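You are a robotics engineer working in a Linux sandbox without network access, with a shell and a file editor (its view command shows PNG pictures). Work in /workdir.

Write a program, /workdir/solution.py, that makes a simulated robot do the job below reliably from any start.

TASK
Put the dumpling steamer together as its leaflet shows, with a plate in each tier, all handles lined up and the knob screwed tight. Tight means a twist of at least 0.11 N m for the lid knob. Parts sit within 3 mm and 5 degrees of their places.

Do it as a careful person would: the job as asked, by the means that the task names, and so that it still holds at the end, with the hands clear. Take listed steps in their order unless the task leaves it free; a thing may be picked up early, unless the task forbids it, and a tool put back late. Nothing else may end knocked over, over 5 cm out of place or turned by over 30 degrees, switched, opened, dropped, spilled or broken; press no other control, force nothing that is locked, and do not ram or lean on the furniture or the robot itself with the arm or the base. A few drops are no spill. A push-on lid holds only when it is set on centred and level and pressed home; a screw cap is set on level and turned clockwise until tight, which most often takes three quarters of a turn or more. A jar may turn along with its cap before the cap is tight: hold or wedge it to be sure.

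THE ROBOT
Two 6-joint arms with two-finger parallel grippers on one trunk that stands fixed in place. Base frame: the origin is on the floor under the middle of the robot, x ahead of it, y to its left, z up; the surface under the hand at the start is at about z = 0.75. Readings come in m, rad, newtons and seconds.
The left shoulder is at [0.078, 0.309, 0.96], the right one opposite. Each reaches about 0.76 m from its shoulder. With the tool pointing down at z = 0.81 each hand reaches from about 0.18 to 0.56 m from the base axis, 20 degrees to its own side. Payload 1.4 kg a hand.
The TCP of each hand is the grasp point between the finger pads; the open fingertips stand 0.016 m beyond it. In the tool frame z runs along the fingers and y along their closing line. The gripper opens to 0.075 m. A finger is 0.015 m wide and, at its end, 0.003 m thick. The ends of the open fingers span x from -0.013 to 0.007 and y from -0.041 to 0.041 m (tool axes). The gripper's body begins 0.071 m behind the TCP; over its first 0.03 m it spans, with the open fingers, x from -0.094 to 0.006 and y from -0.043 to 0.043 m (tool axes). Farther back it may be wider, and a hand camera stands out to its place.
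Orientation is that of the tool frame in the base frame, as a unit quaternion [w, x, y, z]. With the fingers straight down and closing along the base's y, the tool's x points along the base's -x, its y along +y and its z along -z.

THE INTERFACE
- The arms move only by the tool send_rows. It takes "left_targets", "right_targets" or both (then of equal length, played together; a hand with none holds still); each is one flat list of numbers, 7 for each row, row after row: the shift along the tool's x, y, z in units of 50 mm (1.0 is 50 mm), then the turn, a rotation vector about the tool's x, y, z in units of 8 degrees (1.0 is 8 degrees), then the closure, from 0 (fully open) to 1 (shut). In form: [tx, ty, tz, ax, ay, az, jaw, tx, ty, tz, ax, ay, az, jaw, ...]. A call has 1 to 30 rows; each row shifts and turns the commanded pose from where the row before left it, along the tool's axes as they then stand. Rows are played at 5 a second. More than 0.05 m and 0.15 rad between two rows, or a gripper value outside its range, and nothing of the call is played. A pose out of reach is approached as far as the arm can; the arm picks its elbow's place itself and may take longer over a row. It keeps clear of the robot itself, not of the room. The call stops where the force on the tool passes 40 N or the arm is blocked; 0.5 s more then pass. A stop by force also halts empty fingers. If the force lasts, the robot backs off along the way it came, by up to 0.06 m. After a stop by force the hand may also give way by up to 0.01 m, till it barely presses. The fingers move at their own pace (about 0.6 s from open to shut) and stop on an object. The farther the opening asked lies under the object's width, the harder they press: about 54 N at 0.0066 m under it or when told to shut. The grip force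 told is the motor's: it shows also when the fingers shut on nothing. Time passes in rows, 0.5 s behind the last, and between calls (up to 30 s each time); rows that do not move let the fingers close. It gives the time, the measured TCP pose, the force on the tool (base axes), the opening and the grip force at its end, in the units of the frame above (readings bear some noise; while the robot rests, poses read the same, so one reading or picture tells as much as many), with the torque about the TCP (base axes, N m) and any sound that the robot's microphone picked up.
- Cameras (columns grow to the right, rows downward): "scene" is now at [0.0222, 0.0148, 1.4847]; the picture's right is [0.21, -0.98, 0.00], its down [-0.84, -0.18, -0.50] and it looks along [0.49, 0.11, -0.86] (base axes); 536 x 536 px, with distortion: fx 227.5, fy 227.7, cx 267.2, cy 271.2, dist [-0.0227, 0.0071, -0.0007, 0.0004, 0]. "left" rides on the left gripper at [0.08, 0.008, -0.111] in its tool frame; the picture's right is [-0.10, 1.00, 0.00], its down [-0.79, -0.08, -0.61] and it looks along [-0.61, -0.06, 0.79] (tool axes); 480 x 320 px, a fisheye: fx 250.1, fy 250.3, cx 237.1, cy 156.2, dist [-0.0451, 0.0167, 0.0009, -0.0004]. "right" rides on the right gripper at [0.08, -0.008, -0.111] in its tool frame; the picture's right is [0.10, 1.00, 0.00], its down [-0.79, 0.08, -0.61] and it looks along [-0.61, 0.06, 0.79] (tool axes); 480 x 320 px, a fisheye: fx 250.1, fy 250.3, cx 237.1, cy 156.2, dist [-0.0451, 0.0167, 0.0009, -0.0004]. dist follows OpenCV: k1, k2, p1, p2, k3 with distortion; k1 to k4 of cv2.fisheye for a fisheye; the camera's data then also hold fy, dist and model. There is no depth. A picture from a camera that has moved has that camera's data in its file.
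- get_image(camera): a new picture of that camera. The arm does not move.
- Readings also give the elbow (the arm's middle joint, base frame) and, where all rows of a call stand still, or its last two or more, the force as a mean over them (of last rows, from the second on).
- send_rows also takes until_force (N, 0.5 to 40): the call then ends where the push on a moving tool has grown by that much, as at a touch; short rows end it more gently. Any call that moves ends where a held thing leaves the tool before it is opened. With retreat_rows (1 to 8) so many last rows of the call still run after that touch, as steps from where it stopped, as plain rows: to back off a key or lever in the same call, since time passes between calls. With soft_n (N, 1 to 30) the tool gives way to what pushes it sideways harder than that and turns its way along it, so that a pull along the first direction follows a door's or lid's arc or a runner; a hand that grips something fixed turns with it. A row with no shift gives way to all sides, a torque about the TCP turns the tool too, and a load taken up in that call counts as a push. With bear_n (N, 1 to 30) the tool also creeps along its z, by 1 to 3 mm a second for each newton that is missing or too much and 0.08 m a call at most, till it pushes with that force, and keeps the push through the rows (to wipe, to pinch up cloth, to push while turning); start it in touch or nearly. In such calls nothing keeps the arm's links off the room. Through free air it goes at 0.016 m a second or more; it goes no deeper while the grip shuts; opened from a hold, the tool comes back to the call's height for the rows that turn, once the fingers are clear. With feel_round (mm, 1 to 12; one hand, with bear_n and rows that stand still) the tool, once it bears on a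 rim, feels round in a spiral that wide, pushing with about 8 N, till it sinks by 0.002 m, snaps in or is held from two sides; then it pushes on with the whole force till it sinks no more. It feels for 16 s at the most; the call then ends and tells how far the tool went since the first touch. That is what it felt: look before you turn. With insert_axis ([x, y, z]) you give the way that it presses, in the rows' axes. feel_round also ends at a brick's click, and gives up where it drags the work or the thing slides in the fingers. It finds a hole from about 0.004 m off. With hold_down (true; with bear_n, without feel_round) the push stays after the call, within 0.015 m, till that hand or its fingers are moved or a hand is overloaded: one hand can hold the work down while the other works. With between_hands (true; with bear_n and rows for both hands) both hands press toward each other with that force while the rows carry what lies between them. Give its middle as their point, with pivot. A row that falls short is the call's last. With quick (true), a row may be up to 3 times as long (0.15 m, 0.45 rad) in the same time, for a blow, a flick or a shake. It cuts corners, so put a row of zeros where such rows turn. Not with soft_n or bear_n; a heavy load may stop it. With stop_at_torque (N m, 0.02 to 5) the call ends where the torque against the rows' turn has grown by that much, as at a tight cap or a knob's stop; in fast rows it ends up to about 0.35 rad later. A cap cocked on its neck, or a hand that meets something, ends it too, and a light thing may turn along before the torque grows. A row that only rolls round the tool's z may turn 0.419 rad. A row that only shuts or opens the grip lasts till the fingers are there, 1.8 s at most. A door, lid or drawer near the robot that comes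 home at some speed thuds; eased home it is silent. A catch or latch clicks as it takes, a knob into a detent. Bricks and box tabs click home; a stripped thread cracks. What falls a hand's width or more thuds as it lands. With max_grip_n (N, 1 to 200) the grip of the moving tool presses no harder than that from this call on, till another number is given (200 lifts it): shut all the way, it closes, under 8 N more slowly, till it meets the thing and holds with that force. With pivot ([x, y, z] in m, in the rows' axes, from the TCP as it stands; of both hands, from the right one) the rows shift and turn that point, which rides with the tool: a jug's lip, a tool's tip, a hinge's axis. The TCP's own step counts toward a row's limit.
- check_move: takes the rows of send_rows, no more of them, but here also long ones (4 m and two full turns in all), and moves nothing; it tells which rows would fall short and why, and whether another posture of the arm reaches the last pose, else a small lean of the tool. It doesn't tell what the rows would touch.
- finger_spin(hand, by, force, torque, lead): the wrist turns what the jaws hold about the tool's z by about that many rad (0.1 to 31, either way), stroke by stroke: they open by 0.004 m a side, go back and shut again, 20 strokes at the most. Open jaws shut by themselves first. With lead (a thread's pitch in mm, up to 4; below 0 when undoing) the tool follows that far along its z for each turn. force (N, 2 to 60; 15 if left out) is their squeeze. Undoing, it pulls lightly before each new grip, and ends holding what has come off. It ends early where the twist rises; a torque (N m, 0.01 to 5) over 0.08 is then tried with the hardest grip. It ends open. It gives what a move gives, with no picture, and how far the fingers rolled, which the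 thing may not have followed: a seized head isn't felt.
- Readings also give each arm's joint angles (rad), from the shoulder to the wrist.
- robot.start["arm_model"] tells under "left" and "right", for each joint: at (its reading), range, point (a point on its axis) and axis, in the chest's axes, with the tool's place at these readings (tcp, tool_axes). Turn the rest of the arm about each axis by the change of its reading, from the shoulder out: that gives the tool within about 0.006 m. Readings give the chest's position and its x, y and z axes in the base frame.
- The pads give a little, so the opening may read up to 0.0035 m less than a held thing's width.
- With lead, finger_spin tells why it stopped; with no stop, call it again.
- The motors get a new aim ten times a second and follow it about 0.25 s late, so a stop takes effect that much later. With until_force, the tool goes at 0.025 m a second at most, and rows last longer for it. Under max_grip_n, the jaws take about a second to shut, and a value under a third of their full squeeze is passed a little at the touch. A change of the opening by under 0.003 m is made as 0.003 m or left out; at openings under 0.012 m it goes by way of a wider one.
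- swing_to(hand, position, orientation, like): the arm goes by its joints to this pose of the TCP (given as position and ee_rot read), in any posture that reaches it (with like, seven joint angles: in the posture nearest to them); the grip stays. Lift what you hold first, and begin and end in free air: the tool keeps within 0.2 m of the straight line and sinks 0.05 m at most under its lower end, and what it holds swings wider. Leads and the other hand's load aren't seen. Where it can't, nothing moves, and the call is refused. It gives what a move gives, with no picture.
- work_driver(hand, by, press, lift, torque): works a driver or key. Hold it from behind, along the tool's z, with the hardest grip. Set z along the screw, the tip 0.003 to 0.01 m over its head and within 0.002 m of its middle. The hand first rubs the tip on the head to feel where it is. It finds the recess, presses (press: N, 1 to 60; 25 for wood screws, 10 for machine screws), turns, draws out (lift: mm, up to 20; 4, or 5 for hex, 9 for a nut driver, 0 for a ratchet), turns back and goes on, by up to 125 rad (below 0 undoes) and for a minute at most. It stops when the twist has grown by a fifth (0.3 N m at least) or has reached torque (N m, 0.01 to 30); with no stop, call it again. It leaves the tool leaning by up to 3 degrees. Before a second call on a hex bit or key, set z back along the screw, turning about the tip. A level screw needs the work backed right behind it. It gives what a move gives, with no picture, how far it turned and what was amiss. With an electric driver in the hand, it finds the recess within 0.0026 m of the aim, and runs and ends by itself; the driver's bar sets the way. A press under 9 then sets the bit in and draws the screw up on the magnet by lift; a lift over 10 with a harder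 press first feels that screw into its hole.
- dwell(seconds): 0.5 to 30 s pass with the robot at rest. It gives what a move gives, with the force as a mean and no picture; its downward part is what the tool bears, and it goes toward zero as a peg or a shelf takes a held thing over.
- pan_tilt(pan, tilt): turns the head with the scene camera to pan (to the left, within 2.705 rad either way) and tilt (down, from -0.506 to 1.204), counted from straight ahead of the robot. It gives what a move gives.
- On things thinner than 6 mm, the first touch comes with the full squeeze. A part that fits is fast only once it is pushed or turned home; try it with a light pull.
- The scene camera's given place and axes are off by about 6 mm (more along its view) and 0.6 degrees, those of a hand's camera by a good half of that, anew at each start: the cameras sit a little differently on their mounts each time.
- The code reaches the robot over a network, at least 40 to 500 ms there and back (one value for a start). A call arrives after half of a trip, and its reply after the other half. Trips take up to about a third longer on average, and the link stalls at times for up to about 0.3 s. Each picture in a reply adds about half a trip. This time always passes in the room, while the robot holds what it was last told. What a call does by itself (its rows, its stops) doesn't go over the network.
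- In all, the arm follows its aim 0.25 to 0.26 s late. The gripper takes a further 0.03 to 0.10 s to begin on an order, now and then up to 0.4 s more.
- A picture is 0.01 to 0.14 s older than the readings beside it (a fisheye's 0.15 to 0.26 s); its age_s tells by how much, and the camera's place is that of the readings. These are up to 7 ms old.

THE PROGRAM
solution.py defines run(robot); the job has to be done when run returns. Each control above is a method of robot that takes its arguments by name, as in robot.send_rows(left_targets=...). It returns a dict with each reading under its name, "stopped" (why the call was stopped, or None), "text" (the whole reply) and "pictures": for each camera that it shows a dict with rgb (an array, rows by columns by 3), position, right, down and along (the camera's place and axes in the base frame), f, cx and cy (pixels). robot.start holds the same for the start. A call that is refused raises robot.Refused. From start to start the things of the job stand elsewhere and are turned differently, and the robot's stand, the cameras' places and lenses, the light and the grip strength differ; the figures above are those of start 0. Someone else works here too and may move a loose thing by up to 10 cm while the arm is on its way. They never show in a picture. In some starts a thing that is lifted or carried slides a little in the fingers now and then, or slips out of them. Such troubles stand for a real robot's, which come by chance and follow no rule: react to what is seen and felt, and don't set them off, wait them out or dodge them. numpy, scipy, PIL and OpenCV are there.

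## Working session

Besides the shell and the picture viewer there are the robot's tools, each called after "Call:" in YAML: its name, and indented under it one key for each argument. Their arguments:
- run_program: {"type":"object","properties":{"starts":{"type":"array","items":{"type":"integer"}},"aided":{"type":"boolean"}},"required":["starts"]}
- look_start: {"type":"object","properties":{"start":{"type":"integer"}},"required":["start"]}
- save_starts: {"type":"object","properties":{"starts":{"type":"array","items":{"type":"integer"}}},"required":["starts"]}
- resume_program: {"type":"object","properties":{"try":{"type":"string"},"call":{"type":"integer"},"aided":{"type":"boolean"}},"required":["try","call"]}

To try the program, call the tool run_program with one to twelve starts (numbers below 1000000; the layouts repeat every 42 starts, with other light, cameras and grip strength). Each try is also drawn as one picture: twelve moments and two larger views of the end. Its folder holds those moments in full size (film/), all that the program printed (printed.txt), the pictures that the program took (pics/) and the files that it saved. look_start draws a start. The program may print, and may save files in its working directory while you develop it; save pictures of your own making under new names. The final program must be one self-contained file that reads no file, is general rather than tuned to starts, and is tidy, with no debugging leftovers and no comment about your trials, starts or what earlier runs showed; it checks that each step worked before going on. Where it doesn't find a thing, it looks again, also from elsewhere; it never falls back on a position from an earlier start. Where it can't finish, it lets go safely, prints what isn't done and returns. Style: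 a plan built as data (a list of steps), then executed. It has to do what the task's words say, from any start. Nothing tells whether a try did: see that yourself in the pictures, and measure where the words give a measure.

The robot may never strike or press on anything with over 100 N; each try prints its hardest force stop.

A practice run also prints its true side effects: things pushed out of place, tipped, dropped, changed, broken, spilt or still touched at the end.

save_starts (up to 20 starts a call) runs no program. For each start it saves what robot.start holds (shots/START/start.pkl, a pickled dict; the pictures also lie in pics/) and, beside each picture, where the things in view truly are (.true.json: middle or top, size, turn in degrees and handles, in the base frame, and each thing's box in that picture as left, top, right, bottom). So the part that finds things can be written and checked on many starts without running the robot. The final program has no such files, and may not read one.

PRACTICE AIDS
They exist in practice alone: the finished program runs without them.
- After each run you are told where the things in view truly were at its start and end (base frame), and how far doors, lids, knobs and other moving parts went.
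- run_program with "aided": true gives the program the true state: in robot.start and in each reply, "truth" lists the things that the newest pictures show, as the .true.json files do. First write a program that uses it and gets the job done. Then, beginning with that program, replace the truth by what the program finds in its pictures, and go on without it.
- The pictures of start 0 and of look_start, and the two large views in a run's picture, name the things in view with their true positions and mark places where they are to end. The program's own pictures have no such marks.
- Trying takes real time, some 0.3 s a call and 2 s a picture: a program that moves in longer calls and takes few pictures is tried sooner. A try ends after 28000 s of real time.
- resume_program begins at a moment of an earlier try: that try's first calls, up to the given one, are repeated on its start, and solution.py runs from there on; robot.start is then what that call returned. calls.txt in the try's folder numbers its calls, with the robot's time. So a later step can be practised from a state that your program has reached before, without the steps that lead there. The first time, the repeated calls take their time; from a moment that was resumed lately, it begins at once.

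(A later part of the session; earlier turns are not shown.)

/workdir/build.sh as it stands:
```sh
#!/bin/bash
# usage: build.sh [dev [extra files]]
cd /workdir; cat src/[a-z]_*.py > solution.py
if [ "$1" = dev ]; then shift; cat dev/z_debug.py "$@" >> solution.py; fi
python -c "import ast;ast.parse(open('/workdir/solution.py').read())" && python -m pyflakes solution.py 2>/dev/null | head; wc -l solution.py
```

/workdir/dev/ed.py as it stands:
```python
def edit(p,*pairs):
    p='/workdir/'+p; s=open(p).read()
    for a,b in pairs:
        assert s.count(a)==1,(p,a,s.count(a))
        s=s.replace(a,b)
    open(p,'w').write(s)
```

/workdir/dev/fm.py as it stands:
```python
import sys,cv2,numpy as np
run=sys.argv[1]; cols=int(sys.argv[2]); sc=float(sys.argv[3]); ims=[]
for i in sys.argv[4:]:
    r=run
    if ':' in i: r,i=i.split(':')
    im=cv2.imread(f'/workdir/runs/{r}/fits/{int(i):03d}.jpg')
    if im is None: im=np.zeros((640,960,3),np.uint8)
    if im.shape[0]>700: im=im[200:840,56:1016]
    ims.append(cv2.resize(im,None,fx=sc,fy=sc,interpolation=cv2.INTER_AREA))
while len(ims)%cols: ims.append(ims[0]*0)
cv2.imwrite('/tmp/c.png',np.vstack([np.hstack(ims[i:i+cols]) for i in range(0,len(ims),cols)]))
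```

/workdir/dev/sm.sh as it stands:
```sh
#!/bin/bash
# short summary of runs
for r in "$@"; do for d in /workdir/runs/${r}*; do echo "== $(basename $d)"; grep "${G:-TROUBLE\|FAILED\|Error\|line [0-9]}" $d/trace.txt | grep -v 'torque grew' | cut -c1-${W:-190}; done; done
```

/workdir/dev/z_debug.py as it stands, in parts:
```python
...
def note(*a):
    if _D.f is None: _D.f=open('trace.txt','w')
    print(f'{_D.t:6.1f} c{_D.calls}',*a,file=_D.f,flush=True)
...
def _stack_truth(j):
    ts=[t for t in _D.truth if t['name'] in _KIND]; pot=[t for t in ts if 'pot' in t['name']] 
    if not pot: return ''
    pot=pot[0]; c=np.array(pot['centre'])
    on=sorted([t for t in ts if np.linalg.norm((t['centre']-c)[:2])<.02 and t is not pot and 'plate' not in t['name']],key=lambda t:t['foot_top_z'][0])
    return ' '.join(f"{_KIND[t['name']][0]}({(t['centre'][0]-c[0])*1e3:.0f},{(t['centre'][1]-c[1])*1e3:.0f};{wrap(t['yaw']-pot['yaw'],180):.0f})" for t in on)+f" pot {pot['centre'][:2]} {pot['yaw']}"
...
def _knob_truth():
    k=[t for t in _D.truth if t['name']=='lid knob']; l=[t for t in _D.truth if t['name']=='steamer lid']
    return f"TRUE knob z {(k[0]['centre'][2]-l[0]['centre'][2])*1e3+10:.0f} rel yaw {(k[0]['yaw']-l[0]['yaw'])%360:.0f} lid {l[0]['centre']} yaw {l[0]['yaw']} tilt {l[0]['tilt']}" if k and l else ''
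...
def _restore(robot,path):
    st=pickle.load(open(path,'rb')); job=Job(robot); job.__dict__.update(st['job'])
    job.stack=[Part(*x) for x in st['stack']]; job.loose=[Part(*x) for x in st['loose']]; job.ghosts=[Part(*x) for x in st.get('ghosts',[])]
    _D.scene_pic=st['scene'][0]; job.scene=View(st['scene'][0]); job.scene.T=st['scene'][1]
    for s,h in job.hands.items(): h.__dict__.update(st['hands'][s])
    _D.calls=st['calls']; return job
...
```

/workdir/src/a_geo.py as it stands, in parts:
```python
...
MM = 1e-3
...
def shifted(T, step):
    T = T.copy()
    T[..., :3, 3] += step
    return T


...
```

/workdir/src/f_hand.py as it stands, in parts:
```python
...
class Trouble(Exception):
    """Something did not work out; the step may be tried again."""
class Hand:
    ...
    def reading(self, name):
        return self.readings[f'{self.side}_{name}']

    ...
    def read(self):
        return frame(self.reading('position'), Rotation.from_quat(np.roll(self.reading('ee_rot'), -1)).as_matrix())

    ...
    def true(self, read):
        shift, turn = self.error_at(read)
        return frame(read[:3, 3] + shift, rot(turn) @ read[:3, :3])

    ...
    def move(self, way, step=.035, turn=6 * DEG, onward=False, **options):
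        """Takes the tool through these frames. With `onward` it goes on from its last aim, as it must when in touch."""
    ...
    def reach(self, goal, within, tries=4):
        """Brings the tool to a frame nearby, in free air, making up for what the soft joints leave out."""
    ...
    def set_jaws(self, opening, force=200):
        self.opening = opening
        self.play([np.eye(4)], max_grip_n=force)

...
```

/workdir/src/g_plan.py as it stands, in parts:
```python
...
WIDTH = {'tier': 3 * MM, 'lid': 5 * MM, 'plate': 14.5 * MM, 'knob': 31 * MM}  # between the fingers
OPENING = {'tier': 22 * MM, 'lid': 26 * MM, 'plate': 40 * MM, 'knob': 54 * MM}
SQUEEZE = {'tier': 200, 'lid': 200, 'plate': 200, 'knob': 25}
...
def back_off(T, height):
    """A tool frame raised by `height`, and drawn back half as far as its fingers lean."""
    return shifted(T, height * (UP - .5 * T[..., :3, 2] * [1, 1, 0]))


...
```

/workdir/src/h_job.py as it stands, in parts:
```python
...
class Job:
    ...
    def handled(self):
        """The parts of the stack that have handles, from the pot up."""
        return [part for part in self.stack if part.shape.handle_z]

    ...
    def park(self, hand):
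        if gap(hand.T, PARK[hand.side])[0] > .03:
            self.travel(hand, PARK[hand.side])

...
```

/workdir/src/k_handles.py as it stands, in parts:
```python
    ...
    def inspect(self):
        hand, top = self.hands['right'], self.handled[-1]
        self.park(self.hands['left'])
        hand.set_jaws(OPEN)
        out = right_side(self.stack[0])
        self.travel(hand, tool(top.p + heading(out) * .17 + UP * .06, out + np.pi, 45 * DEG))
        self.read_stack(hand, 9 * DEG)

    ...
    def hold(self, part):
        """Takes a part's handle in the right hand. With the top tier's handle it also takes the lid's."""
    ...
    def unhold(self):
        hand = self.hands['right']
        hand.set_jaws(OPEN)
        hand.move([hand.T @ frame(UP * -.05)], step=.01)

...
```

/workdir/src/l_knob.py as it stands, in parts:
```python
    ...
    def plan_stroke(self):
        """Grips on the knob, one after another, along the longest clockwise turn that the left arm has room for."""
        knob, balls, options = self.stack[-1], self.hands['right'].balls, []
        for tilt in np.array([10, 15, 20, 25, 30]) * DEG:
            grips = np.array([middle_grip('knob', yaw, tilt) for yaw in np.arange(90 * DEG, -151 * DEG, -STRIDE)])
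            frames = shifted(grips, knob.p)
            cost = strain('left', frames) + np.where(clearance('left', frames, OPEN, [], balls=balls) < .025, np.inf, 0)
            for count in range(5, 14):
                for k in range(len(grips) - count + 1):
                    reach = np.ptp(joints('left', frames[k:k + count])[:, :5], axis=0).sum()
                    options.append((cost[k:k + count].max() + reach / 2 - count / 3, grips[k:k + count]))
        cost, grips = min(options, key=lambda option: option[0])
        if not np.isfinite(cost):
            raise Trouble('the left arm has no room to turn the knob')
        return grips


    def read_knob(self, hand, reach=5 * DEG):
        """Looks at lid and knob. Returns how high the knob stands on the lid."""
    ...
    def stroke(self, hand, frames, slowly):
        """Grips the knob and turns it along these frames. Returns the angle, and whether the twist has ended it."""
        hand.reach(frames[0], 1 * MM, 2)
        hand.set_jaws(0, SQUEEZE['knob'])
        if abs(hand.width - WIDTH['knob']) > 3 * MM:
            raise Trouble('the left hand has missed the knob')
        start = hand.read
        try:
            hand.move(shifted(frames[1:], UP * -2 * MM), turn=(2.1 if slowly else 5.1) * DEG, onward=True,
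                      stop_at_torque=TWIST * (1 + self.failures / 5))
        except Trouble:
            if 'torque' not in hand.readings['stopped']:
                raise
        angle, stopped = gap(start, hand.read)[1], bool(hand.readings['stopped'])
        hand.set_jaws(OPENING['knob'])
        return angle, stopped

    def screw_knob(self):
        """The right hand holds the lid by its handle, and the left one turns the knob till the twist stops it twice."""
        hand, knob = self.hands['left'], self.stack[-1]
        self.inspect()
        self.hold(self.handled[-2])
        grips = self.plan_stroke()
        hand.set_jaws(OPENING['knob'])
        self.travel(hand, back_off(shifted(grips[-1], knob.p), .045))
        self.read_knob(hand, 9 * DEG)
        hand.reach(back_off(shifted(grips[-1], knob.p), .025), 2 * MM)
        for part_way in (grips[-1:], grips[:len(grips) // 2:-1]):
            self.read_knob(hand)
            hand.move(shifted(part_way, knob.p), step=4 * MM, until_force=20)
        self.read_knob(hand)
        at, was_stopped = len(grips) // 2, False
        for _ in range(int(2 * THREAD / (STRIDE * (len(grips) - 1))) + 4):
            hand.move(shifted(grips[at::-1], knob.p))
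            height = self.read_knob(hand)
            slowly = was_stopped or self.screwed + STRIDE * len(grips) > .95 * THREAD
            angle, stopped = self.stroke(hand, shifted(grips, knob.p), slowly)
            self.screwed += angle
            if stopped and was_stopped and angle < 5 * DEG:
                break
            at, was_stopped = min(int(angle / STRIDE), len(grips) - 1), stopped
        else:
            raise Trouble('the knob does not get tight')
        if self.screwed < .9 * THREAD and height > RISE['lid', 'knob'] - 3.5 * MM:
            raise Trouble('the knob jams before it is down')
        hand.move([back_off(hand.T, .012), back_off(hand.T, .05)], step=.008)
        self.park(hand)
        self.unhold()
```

View /workdir/runs/028_start21/film.png

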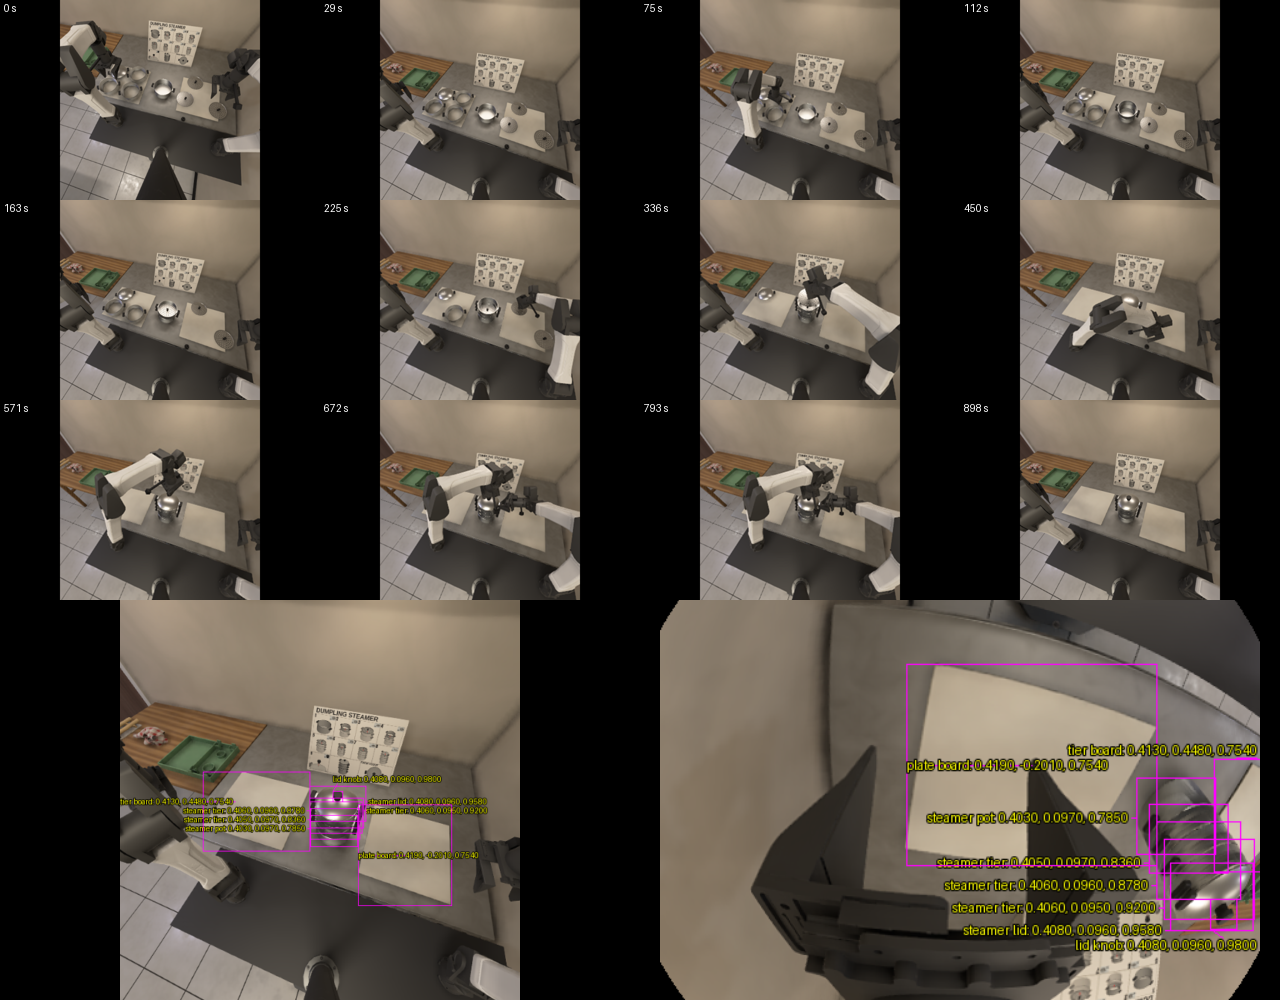

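```bash
cd /workdir && cat > /tmp/e.py <<'EOF'
exec(open('dev/ed.py').read())
edit('src/l_knob.py',
('''    def screw_knob(self):
        """The right hand holds the lid by its handle, and the left one turns the knob till the twist stops it twice."""
        hand, knob = self.hands['left'], self.stack[-1]
        self.inspect()
        self.hold(self.handled[-2])
        grips = self.plan_stroke()
        hand.set_jaws(OPENING['knob'])
''','''    def approach_knob(self, grips):
        """Brings the open left hand down round the knob on the lid, and turns it to the middle one of these grips."""
        hand, knob = self.hands['left'], self.stack[-1]
        hand.set_jaws(OPENING['knob'])
'''),
('''        for part_way in (grips[-1:], grips[:len(grips) // 2:-1]):
            self.read_knob(hand)
            hand.move(shifted(part_way, knob.p), step=4 * MM, until_force=20)
        self.read_knob(hand)
        at, was_stopped = len(grips) // 2, False
''','''        for part_way in (grips[-1:], grips[len(grips) // 2:][::-1]):
            self.read_knob(hand)
            hand.move(shifted(part_way, knob.p), step=4 * MM, until_force=20)
        self.read_knob(hand)
        return hand

    def grip_knob(self, hand, T):
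        hand.reach(T, 1 * MM, 2)
        hand.set_jaws(0, SQUEEZE['knob'])
        if abs(hand.width - WIDTH['knob']) > 3 * MM:
            raise Trouble('the left hand has missed the knob')

    def leave_knob(self, hand):
        hand.move([back_off(hand.T, .012), back_off(hand.T, .05)], step=.008)
        self.park(hand)

    def screw_knob(self):
        """The right hand holds the lid by its handle, and the left one turns the knob till the twist stops it twice."""
        self.inspect()
        self.hold(self.handled[-2])
        grips = self.plan_stroke()
        hand, knob = self.approach_knob(grips), self.stack[-1]
        at, was_stopped = len(grips) // 2, False
'''),
('''        hand.reach(frames[0], 1 * MM, 2)
        hand.set_jaws(0, SQUEEZE['knob'])
        if abs(hand.width - WIDTH['knob']) > 3 * MM:
            raise Trouble('the left hand has missed the knob')
        start = hand.read
''','''        self.grip_knob(hand, frames[0])
        start = hand.read
'''),
('''        hand.move([back_off(hand.T, .012), back_off(hand.T, .05)], step=.008)
        self.park(hand)
        self.unhold()''','''        self.leave_knob(hand)
        self.unhold()'''),
('''        return grips


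''','''        return grips

'''))
EOF
python /tmp/e.py; cat > dev/e9.py <<'EOF'
def _run(robot):
    job=_restore(robot,'/workdir/runs/028_start21/snap427.pkl')
    grips=job.plan_stroke(); g=grips[len(grips)//2][None]
    hand=job.approach_knob(g); knob=job.stack[-1]
    job.grip_knob(hand,shifted(g[0],knob.p))
    mid=hand.read; note('GRIP',_stack_truth(job))
    def go(d):
        hand.move([hand.true(shifted(mid,np.array(d)*MM))],step=3*MM,onward=True)
        note('SWAY',d,(hand.read-mid)[:3,3]/MM,np.array(hand.reading('contact_force')),_stack_truth(job),_knob_truth()[-7:])
    for x in (3,6,9,0,-3,-6,-9,-12,-15,-18,-9,0,4,-4): go((x,0,0))
    for y in (3,6,9,12,0,-6,-9,-12,10.5,-9,7.5,-6,4.5,-3,1.5,0): go((-4,y,0))
    hand.set_jaws(OPENING['knob']); note('OPEN',_stack_truth(job))
    job.leave_knob(hand); note('LEFT',_stack_truth(job)); job.inspect()
EOF
./build.sh dev dev/e9.py
```

```text
2066 solution.py
```

Call:
resume_program:
  try: "028_start21"
  call: 427
  aided: true

```text
start 21: the program ran to its end; ended at 954 s after 46 calls; force stops 0; side effects: none; picture: runs/029_start21/film.png
truly, at the start (base frame, m): steamer pot middle [0.403, 0.097, 0.785], turned -91.0 degrees; steamer tier middle [0.315, 0.34, 0.784], turned -62.0 degrees; perforated plate middle [0.375, -0.092, 0.77], turned -97.0 degrees; steamer tier middle [0.485, 0.34, 0.784], turned -62.0 degrees; perforated plate middle [0.548, -0.152, 0.77], turned -101.0 degrees; steamer tier middle [0.315, 0.53, 0.784], turned -62.0 degrees; perforated plate middle [0.345, -0.349, 0.77], turned -66.0 degrees; steamer lid middle [0.485, 0.53, 0.78], turned -62.0 degrees; lid knob middle [0.211, -0.105, 0.762], turned 146.0 degrees; tier board middle [0.4,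 0.435, 0.754], turned -90.0 degrees; plate board middle [0.419, -0.201, 0.754], turned -91.0 degrees
truly, at the end (base frame, m): steamer pot middle [0.403, 0.097, 0.785], turned -91.0 degrees; steamer tier middle [0.403, 0.096, 0.92], turned -92.0 degrees; perforated plate middle [0.405, 0.095, 0.836], turned -98.0 degrees; steamer tier middle [0.404, 0.097, 0.836], turned -91.0 degrees; steamer tier middle [0.402, 0.097, 0.878], turned -91.0 degrees; steamer lid middle [0.404, 0.096, 0.958], turned -91.0 degrees; lid knob middle [0.404, 0.096, 0.98], turned 143.0 degrees; plate board middle [0.419, -0.201, 0.754], turned -91.0 degrees; tier board middle [0.413, 0.448, 0.754], turned -89.0 degrees
time 954.0 calls 473 pics 5 cpu 7
```

```bash
cd /workdir && G='SWAY\|GRIP\|OPEN\|LEFT\|STACK\|TROUBLE\|Error\|STROKEPLAN' W=200 dev/sm.sh 029 | cut -c13-
```

```text
21
STROKEPLAN 13 29.99999999999999 [ 30.0 -90.0]
GRIP t(2,0;0) t(3,-1;0) t(3,-2;0) l(5,-1;0) k(5,-2;54) pot [0.403, 0.097] -91.0
SWAY (3, 0, 0) [1.7 0.1 0.2] [-2.1  0.7 -0.5] t(2,0;0) t(3,-1;0) t(4,-2;0) l(6,-2;0) k(6,-2;54) pot [0.403, 0.097] -91.0  tilt 0
SWAY (6, 0, 0) [ 2.8 -0.1  0.4] [-2.6  0.1 -0.4] t(2,0;0) t(3,-1;0) t(5,-2;0) l(7,-2;0) k(7,-2;54) pot [0.403, 0.097] -91.0  tilt 0
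SWAY (9, 0, 0) [3.9 0.4 0.5] [-4.4  1.1  0.0] t(2,0;0) t(4,-1;0) t(5,-2;0) l(7,-2;-1) k(7,-2;54) pot [0.403, 0.097] -91.0  tilt 1
SWAY (0, 0, 0) [ 0.0 -0.3  0.4] [ 1.9 -1.0  0.3] t(2,0;0) t(4,-1;0) t(5,-2;0) l(5,0;0) k(5,0;54) pot [0.403, 0.097] -91.0  tilt 0
SWAY (-3, 0, 0) [-2.3 -0.7  0.7] [ 3.4 -1.4  1.2] t(2,0;0) t(4,-1;0) t(5,-2;0) l(3,-1;0) k(3,-1;54) pot [0.403, 0.097] -91.0  tilt 0
SWAY (-6, 0, 0) [-4.3 -0.7  1.1] [ 1.5 -1.1 -0.4] t(2,0;0) t(3,-1;0) t(4,-1;0) l(2,-1;0) k(1,-1;54) pot [0.403, 0.097] -91.0  tilt 0
SWAY (-9, 0, 0) [-6.6 -0.7  1.1] [ 3.8 -1.0  0.5] t(2,0;0) t(3,-1;0) t(1,-1;0) l(-1,0;0) k(-1,-1;54) pot [0.403, 0.097] -91.0  tilt 1
SWAY (-12, 0, 0) [-7.4 -0.6  1.8] [3.2 0.1 0.9] t(2,0;0) t(3,-1;0) t(1,-1;0) l(-1,0;0) k(-1,0;55) pot [0.403, 0.097] -91.0  tilt 1
SWAY (-15, 0, 0) [-9.7 -0.5  2.3] [ 3.9 -1.1  0.5] t(2,0;0) t(1,-1;0) t(-1,-1;0) l(-3,0;0) k(-3,0;55) pot [0.403, 0.097] -91.0  tilt 1
SWAY (-18, 0, 0) [-12.3  -0.5   2.4] [ 5.5 -2.4  1.9] t(1,0;0) t(-1,0;0) t(-3,0;0) l(-5,0;0) k(-6,0;55) pot [0.403, 0.097] -91.0  tilt 2
SWAY (-9, 0, 0) [-9.0  0.1  0.3] [-2.4  0.3 -1.2] t(1,0;0) t(-1,0;0) t(-3,0;0) l(-4,-2;0) k(-4,-2;54) pot [0.403, 0.097] -91.0  tilt 0
SWAY (0, 0, 0) [-3.5 -0.4  0.3] [-7.1  1.8  0.2] t(1,0;0) t(-1,0;0) t(-1,-1;0) l(0,-2;-1) k(0,-2;54) pot [0.403, 0.097] -91.0  tilt 0
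SWAY (4, 0, 0) [-0.7  0.1  0.7] [-3.9  0.9 -0.1] t(1,0;0) t(-1,0;0) t(1,-2;1) l(3,-2;-1) k(3,-2;54) pot [0.403, 0.097] -91.0  tilt 1
SWAY (-4, 0, 0) [-3.8 -0.5  0.4] [ 3.1 -1.5  1.0] t(1,0;0) t(-1,0;0) t(1,-2;1) l(1,-1;0) k(1,-1;54) pot [0.403, 0.097] -91.0  tilt 0
SWAY (-4, 3, 0) [-4.6  2.2  0.4] [ 1.0 -1.6 -0.1] t(1,0;0) t(-1,0;0) t(1,-1;1) l(0,0;0) k(0,0;54) pot [0.403, 0.097] -91.0  tilt 0
SWAY (-4, 6, 0) [-4.9  3.6  0.8] [ 1.6 -2.2  1.2] t(1,0;0) t(-1,0;0) t(0,-1;0) l(-1,1;-1) k(-1,1;54) pot [0.403, 0.097] -91.0  tilt 0
SWAY (-4, 9, 0) [-4.6  6.2  0.8] [ 1.7 -3.5  0.9] t(1,0;0) t(-1,0;0) t(0,1;0) l(-1,3;-1) k(-1,4;54) pot [0.403, 0.097] -91.0  tilt 1
SWAY (-4, 12, 0) [-4.5  6.9  0.9] [ 1.9 -2.8  0.9] t(1,0;0) t(-1,0;0) t(0,2;0) l(-1,4;-1) k(-1,4;54) pot [0.403, 0.097] -91.0  tilt 1
SWAY (-4, 0, 0) [-4.4  0.9  0.4] [-2.2  2.0 -0.6] t(1,0;0) t(-1,0;0) t(0,2;0) l(1,1;0) k(1,1;54) pot [0.403, 0.097] -91.0  tilt 0
SWAY (-4, -6, 0) [-4.4 -2.1  0.7] [-2.6  1.8  0.6] t(1,0;0) t(-1,0;0) t(0,1;-1) l(1,-1;0) k(1,-1;55) pot [0.403, 0.097] -91.0  tilt 1
SWAY (-4, -9, 0) [-5.0 -4.3  1.0] [-2.1  2.9  1.0] t(1,0;0) t(-1,0;0) t(0,-1;-1) l(1,-3;0) k(1,-3;55) pot [0.403, 0.097] -91.0  tilt 1
SWAY (-4, -12, 0) [-5.0 -5.7  1.1] [-1.6  3.4 -0.2] t(1,0;0) t(-1,0;0) t(0,-2;-1) l(1,-4;0) k(1,-5;55) pot [0.403, 0.097] -91.0  tilt 1
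SWAY (-4, 10.5, 0) [-4.6  6.2  1.1] [ 2.1 -1.6  0.1] t(1,0;0) t(-1,0;0) t(0,1;-1) l(-1,3;-1) k(-1,3;54) pot [0.403, 0.097] -91.0  tilt 1
SWAY (-4, -9, 0) [-4.5 -4.9  0.9] [-2.2  3.1  0.2] t(1,0;0) t(-1,0;0) t(0,-2;-1) l(1,-4;0) k(1,-4;55) pot [0.403, 0.097] -91.0  tilt 1
SWAY (-4, 7.5, 0) [-4.7  3.7  1.0] [ 2.1 -2.5  1.1] t(1,0;0) t(-1,0;0) t(0,-1;-1) l(0,1;-1) k(0,1;54) pot [0.403, 0.097] -91.0  tilt 1
SWAY (-4, -6, 0) [-3.8 -3.6  0.3] [-1.1  2.6  0.5] t(1,0;0) t(-1,0;0) t(0,-1;-1) l(2,-3;0) k(2,-3;54) pot [0.403, 0.097] -91.0  tilt 0
SWAY (-4, 4.5, 0) [-4.5  3.2  0.3] [-3.5  0.1 -1.3] t(1,0;0) t(-1,0;0) t(0,-1;-1) l(0,1;-1) k(0,1;54) pot [0.403, 0.097] -91.0  tilt 0
SWAY (-4, -3, 0) [-4.5 -1.8  0.1] [-2.2  1.8  0.7] t(1,0;0) t(-1,0;0) t(0,-1;-1) l(1,-2;0) k(1,-2;54) pot [0.403, 0.097] -91.0  tilt 0
SWAY (-4, 1.5, 0) [-4.3  0.8  0.3] [-4.6  0.9 -2.5] t(1,0;0) t(-1,0;0) t(0,-1;-1) l(0,-1;-1) k(0,-1;54) pot [0.403, 0.097] -91.0  tilt 0
SWAY (-4, 0, 0) [-4.5 -1.1  0.0] [-1.1  1.8 -0.2] t(1,0;0) t(-1,0;0) t(0,-1;-1) l(1,-1;0) k(1,-2;54) pot [0.403, 0.097] -91.0  tilt 0
OPEN t(1,0;0) t(-1,0;0) t(0,-1;-1) l(1,-1;0) k(1,-1;54) pot [0.403, 0.097] -91.0
LEFT t(1,0;0) t(-1,0;0) t(0,-1;-1) l(1,-1;0) k(1,-1;54) pot [0.403, 0.097] -91.0
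    STACK est t(0.8,-0.0;0.8) t(1.4,0.3;0.7) t(2.5,-0.6;0.2) l(7.3,0.5;-1.8) TRUE t(1,0;0) t(-1,0;0) t(0,-1;-1) l(1,-1;0) k(1,-1;54) pot [0.403, 0.097] -91.0
```

```bash
cd /workdir && cat > dev/e9.py <<'EOF'
def _run(robot):
    job=_restore(robot,'/workdir/runs/028_start21/snap427.pkl')
    grips=job.plan_stroke(); g=grips[len(grips)//2][None]
    hand=job.approach_knob(g); knob=job.stack[-1]
    job.grip_knob(hand,shifted(g[0],knob.p))
    mid=hand.read; note('GRIP',_stack_truth(job))
    def go(d):
        hand.move([hand.true(shifted(mid,np.array(d)*MM))],step=3*MM,onward=True)
        r=(hand.read-mid)[:3,3]/MM
        note('SWAY',np.array(d,float),r,_stack_truth(job).split(' k(')[0],_stack_truth(job).split('pot')[1],_knob_truth()[-18:].split(']')[0][-3:],_knob_truth()[-1:]); return r
    c=np.array([0,0,3.])
    go(c)
    for k in (0,1,0,1):
        e=np.eye(3)[k]; a=go(c+14*e); b=go(c-14*e); c[k]=(a[k]+b[k])/2
    for k,sizes in ((1,(11,-9.5,8,-6.5,5,-3.5,2,0)),(0,(6,-5,4,-3,2,0))):
        for s in sizes: go(c+s*np.eye(3)[k])
    c[2]=0; go(c)
    hand.set_jaws(OPENING['knob']); note('OPEN',_stack_truth(job))
EOF
./build.sh dev dev/e9.py
```

```text
2071 solution.py
```

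Call:
resume_program:
  try: "028_start21"
  call: 427
  aided: true

```text
start 21: the program ran to its end; ended at 950 s after 36 calls; force stops 0; side effects: none; picture: runs/030_start21/film.png
truly, at the start (base frame, m): steamer pot middle [0.403, 0.097, 0.785], turned -91.0 degrees; steamer tier middle [0.315, 0.34, 0.784], turned -62.0 degrees; perforated plate middle [0.375, -0.092, 0.77], turned -97.0 degrees; steamer tier middle [0.485, 0.34, 0.784], turned -62.0 degrees; perforated plate middle [0.548, -0.152, 0.77], turned -101.0 degrees; steamer tier middle [0.315, 0.53, 0.784], turned -62.0 degrees; perforated plate middle [0.345, -0.349, 0.77], turned -66.0 degrees; steamer lid middle [0.485, 0.53, 0.78], turned -62.0 degrees; lid knob middle [0.211, -0.105, 0.762], turned 146.0 degrees; tier board middle [0.4, 0.435, 0.754], turned -90.0 degrees; plate board middle [0.419, -0.201, 0.754], turned -91.0 degrees
truly, at the end (base frame, m): steamer pot middle [0.403, 0.097, 0.785], turned -91.0 degrees; steamer tier middle [0.401, 0.098, 0.92], turned -91.0 degrees; steamer tier middle [0.404, 0.097, 0.836], turned -91.0 degrees; steamer tier middle [0.402, 0.097, 0.878], turned -90.0 degrees; steamer lid middle [0.401, 0.097, 0.958], turned -91.0 degrees; lid knob middle [0.401, 0.097, 0.98], turned 143.0 degrees; plate board middle [0.419, -0.201, 0.754], turned -91.0 degrees; tier board middle [0.413, 0.448, 0.754], turned -89.0 degrees; steamer leaflet middle [0.802, 0.12, 0.883], turned -88.0 degrees
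time 950.2 calls 463 pics 4 cpu 3
```

```bash
cd /workdir && G='SWAY\|GRIP\|OPEN\|LEFT\|STACK\|TROUBLE\|Error' W=200 dev/sm.sh 030 | cut -c13-
```

```text
21
GRIP t(2,0;0) t(3,-1;0) t(3,-2;0) l(5,-1;0) k(5,-2;54) pot [0.403, 0.097] -91.0
SWAY [0.0 0.0 3.0] [-2.0  0.5  0.2] t(2,0;0) t(3,-1;0) t(3,-2;0) l(3,0;0)  [0.403, 0.097] -91.0  0
SWAY [14.0  0.0  3.0] [4.9 0.9 1.0] t(2,0;0) t(4,-1;0) t(5,-1;0) l(8,-2;-1)  [0.403, 0.097] -91.0  1
SWAY [-14.0   0.0   3.0] [-10.1   0.2   2.9] t(2,0;0) t(1,0;0) t(-1,0;0) l(-4,1;0)  [0.403, 0.097] -91.0  1
SWAY [-2.6 14.0  3.0] [-4.3  7.8  1.4] t(2,0;0) t(0,0;0) t(-1,2;0) l(0,4;-1)  [0.403, 0.097] -91.0  1
SWAY [ -2.6 -14.0   3.0] [-4.2 -6.4  1.6] t(2,0;0) t(0,0;0) t(0,-2;0) l(1,-4;0)  [0.403, 0.097] -91.0  1
SWAY [11.4  0.7  3.0] [ 3.0 -0.4  0.9] t(2,0;0) t(2,-2;1) t(4,-3;0) l(6,-3;-1)  [0.403, 0.097] -91.0  1
SWAY [-16.6   0.7   3.0] [-11.6   0.4   2.7] t(1,0;0) t(-1,-1;1) t(-3,0;0) l(-5,1;0)  [0.403, 0.097] -91.0  1
SWAY [-4.3 14.7  3.0] [-5.6  8.1  1.8] t(1,0;0) t(-1,0;1) t(-2,2;0) l(-2,4;-1)  [0.403, 0.097] -91.0  2
SWAY [ -4.3 -13.3   3.0] [-5.9 -6.3  1.0] t(1,0;0) t(-1,-1;1) t(-1,-3;0) l(-1,-5;0)  [0.403, 0.097] -91.0  1
SWAY [-4.3 11.9  3.0] [-6.1  6.9  1.6] t(1,0;0) t(-1,0;1) t(-2,1;0) l(-3,3;-1)  [0.403, 0.097] -91.0  1
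SWAY [-4.3 -8.6  3.0] [-6.7 -4.1  0.6] t(1,0;0) t(-1,0;1) t(-2,-1;0) l(-1,-3;0)  [0.403, 0.097] -91.0  1
SWAY [-4.3  8.9  3.0] [-6.6  6.4  0.8] t(1,0;0) t(-1,0;1) t(-2,1;-1) l(-3,3;-1)  [0.403, 0.097] -91.0  1
SWAY [-4.3 -5.6  3.0] [-6.6 -1.6  0.2] t(1,0;0) t(-1,0;1) t(-2,1;-1) l(-2,-1;0)  [0.403, 0.097] -91.0  0
SWAY [-4.3  5.9  3.0] [-6.3  5.2  0.6] t(1,0;0) t(-1,0;1) t(-2,1;-1) l(-3,3;-1)  [0.403, 0.097] -91.0  0
SWAY [-4.3 -2.6  3.0] [-7.1 -1.3 -0.1] t(1,0;0) t(-1,0;1) t(-2,1;-1) l(-2,-1;0)  [0.403, 0.097] -91.0  0
SWAY [-4.3  2.9  3.0] [-6.3  2.5  0.2] t(1,0;0) t(-1,0;1) t(-2,1;-1) l(-2,0;-1)  [0.403, 0.097] -91.0  0
SWAY [-4.3  0.9  3.0] [-7.0  1.3  0.1] t(1,0;0) t(-1,0;1) t(-2,1;-1) l(-2,0;-1)  [0.403, 0.097] -91.0  0
SWAY [1.7 0.9 3.0] [-4.1  1.8  0.0] t(1,0;0) t(-1,0;1) t(-2,1;-1) l(0,0;-1)  [0.403, 0.097] -91.0  0
SWAY [-9.3  0.9  3.0] [-9.5  2.2  0.7] t(1,0;0) t(-1,0;1) t(-2,1;-1) l(-4,1;0)  [0.403, 0.097] -91.0  0
SWAY [-0.3  0.9  3.0] [-4.2  1.4  0.3] t(1,0;0) t(-1,0;1) t(-2,1;0) l(-1,0;-1)  [0.403, 0.097] -91.0  0
SWAY [-7.3  0.9  3.0] [-9.5  1.9  0.5] t(1,0;0) t(-1,0;1) t(-2,1;0) l(-4,2;0)  [0.403, 0.097] -91.0  0
SWAY [-2.3  0.9  3.0] [-5.7  1.8 -0.1] t(1,0;0) t(-1,0;1) t(-2,1;0) l(-2,0;-1)  [0.403, 0.097] -91.0  0
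SWAY [-4.3  0.9  3.0] [-6.6  0.9  0.3] t(1,0;0) t(-1,0;1) t(-2,1;0) l(-2,0;0)  [0.403, 0.097] -91.0  0
SWAY [-4.3  0.9  0.0] [-7.1  0.8  0.6] t(1,0;0) t(-1,0;1) t(-2,1;0) l(-2,0;0)  [0.403, 0.097] -91.0  0
OPEN t(1,0;0) t(-1,0;1) t(-2,1;0) l(-2,0;0) k(-2,0;54) pot [0.403, 0.097] -91.0
```

```bash
cd /workdir && grep -A22 'TROUBLE the tier does not sit' runs/028_start23/trace.txt | grep -v 'bias' | cut -c1-170; echo; grep -A16 'TROUBLE the plate is not' runs/028_start23/trace.txt | grep -v 'bias\|err' | cut -c1-170; echo;  grep -B9 -A6 'TROUBLE the plate is not' runs/028_start34/trace.txt | grep -v 'bias' | cut -c1-200; python dev/fm.py 028_start23 3 .5 85 11 028_start20:9
```

```text
 222.7 c93 TROUBLE the tier does not sit in its place add<attempt<attempt
 225.0 c94 left jaws 22 -> 21.8 0.0
 226.9 c95 left recover<attempt n1 to [407 164 941] off [0.2 0.5 0.7] 0.3 F [-1.3  0.1 -2.3] Tz 0.03 
 232.4 c96 left travel<park n1 to [ 169  550 1020] off [-1.4 -0.5  0.1] 0.4 F [-0.9 -4.1 -4.0] Tz -0.04 
 232.4 c97 SURVEY stack 1 pot err [ 3.9  0.3 -0.0] yaw -0.3 tilt 0.0/0
 232.4 c97     [538 580 756] lid err [ 3.6  0.3 -2.2] yaw -0.2 tilt 1.1/0
 232.4 c97     [ 470 -241  754] plate err [-2.0  4.4 -3.7] yaw 0.0 tilt 1.8/0
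 232.4 c97     [358 -27 754] plate err [ 1.0  3.4 -3.1] yaw 0.0 tilt 0.9/0
 232.4 c97     [531 -40 754] plate err [-1.0  2.4 -3.4] yaw 0.0 tilt 0.7/0
 232.4 c97     [477 170 814] tier err [3.8 1.1 3.6] yaw -0.1 tilt 0.3/0
 232.4 c97     [369 392 754] tier err [ 4.4  2.2 -4.4] yaw -0.8 tilt 0.4/0
 232.4 c97     [539 392 754] tier err [ 4.4  1.7 -4.2] yaw -0.8 tilt 0.3/0
 232.4 c97     [333 250 753] knob err [-0.9  1.5  3.0] yaw 0.0 tilt 0.0/0
 235.2 c98 left jaws 75 -> 75.1 0.1
 239.8 c99 left travel<go_to_look n1 to [426 212 919] off [ 0.0 -0.4 -1.1] 0.4 F [-2.8  0.2 -0.6] Tz 0.05 
 239.8 c100   pic33 look<accept<add q 0.57 (255+51) moved 6.2 0.5 tier err [3.8 1.1 3.6] yaw -0.1 tilt 0.3/0 [0.6s]
 239.8 c100     misfit accept<add 1.1 1.6 1.2 TRUE tier-pot [ 1.0  0.0 60.0] yaw 0 tilt 0 EST [ 0.7  0.2 61.6] yaw 0.7 tilt 1.2
 239.8 c100 DONE first tier on the pot
 239.8 c100 STEP line up its handles
 245.9 c101 left travel<park n1 to [ 171  551 1019] off [ 1.1  0.5 -1.2] 0.3 F [-1.1 -2.6 -1.8] Tz -0.05 
 247.0 c102 right jaws 75 -> 75.1 0.0
 251.5 c103 right travel<inspect n1 to [474   1 869] off [-2.0  1.8 -1.3] 0.6 F [-3.0 -2.6 -0.5] Tz 0.03 

 548.2 c258 TROUBLE the plate is not in the right hand find_load<view<look
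 551.0 c259 right put_away<recover n1 to [475 167 974] off [ 0.3 -0.5  0.7] 0.5 F [-1.4 -0.8 -1.4] Tz -0.04 TRUE plate-pot [  7.0  -1.0 198.5] yaw 81 tilt 0 EST [  3.0   
 556.5 c260 right travel<set_down n3 to [476 -52 805] off [-0.5  2.5 -3.5] 0.7 F [-2.4 -0.7  1.1] Tz 0.00 
 556.5 c261   pic86 find_load<view<set_down q 0.57 (95+22) moved 0.3 0.6 plate [0.0s]
 556.5 c261     in hand [13.3 -0.3 21.7] z [-39.6   0.3 -41.4] w 15.6
 558.5 c262 right reach<set_down n1 to [477 -54 795] off [ 0.3 -0.3  0.3] 0.1 F [2.6 2.3 0.0] Tz -0.04 
 562.0 c263 right set_down<put_away n1 to [482 -49 778] off [ 5.9  4.5 10.7] 2.0 F [-2.0 -1.3  3.2] Tz -0.01 
 563.4 c264 right set_down<put_away n1 to [480 -50 778] off [3.6 3.6 4.0] 1.4 F [ 0.0  0.5 -2.0] Tz -0.02 
 564.7 c265 right jaws 40 -> 39.4 0.1
 567.0 c266 right release<set_down n2 to [471 -63 818] off [-0.1 -1.5 -0.2] 0.6 F [ 1.2  1.7 -0.3] Tz -0.02 
 570.5 c267 right travel<park n1 to [ 240 -332 1000] off [-0.3 -1.7  0.1] 0.5 F [-1.0  0.7 -0.9] Tz -0.04 
 570.5 c268 PLAN plate left final True cost 0.3 from [484.0 -46.0 754.0] to [479.0 170.0 907.0] tilt 25 yaw -40 -> -41
 573.0 c269 left jaws 40 -> 40.1 0.1

 396.8 c197   pic67 find_load<view<look q 0.49 (93+19) moved 0.1 0.1 plate [0.0s]
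 396.8 c197     in hand [ 9.6 -0.1 23.7] z [-40.6   0.1 -40.5] w 15.8
 396.8 c197   pic67 look<fit_in<add q 0.60 (155+14) moved 1.4 0.2 tier err [0.2 3.3 0.0] yaw -0.7 tilt 0.0/0 [1.0s]
 400.9 c198 right fit_in<add n1 to [416 155 970] off [-0.3  0.0 -0.0] 0.2 F [-0.3 -0.8  0.3] Tz -0.05 TRUE plate-pot [  3.0  -2.0 199.5] yaw -29 tilt 8 EST [  2.7   2.2 198.5] yaw 89.8 tilt 9.1
 404.9 c199 right fit_in<add n2 to [414 151 958] off [ 0.6 -0.0  2.0] 0.2 F [-2.0 -2.1 -2.3] Tz -0.04 TRUE plate-pot [  1.0  -6.0 182.5] yaw -29 tilt 1 EST [ -1.1  -3.3 184.1] yaw 90.0 tilt 0.2
 407.9 c200 right fit_in<add n2 to [416 154 939] off [0.5 0.3 2.3] 0.2 F [-0.1  0.0  0.1] Tz 0.01 TRUE plate-pot [  3.0  -3.0 163.5] yaw -29 tilt 1 EST [  1.4   0.0 165.4] yaw 90.0 tilt 0.2
 407.9 c201   pic68 find_load<view<look q 0.07 (92+20) moved 0.6 1.5 plate [0.0s]
 407.9 c201   pic68 find_load<view<look q 0.10 (94+27) moved 8.5 3.3 plate [0.3s]
 407.9 c201 TROUBLE the plate is not in the right hand find_load<view<look
 410.6 c202 right put_away<recover n1 to [417 154 965] off [ 0.6 -0.1 -4.3] 0.4 F [-0.7  0.3 -1.7] Tz -0.01 TRUE plate-pot [  4.0  -2.0 188.5] yaw -29 tilt 1 EST [  1.9  -0.1 191.0] yaw -90.0 tilt 0.2
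 416.0 c203 right travel<set_down n3 to [402 -55 806] off [-1.5  2.1 -1.2] 0.3 F [ 0.9 -0.6 -0.3] Tz 0.01 
 416.0 c204   pic69 find_load<view<set_down q 0.56 (93+19) moved 0.2 0.4 plate [0.0s]
 416.0 c204     in hand [ 9.8 -0.2 23.7] z [-40.7   0.5 -40.4] w 15.8
 418.1 c205 right reach<set_down n1 to [405 -56 795] off [1.2 1.1 1.0] 0.2 F [0.2 0.5 0.6] Tz -0.02 
 421.6 c206 right set_down<put_away n1 to [410 -54 774] off [6.1 3.6 8.6] 2.0 F [-0.1 -1.0  3.0] Tz -0.04 
```

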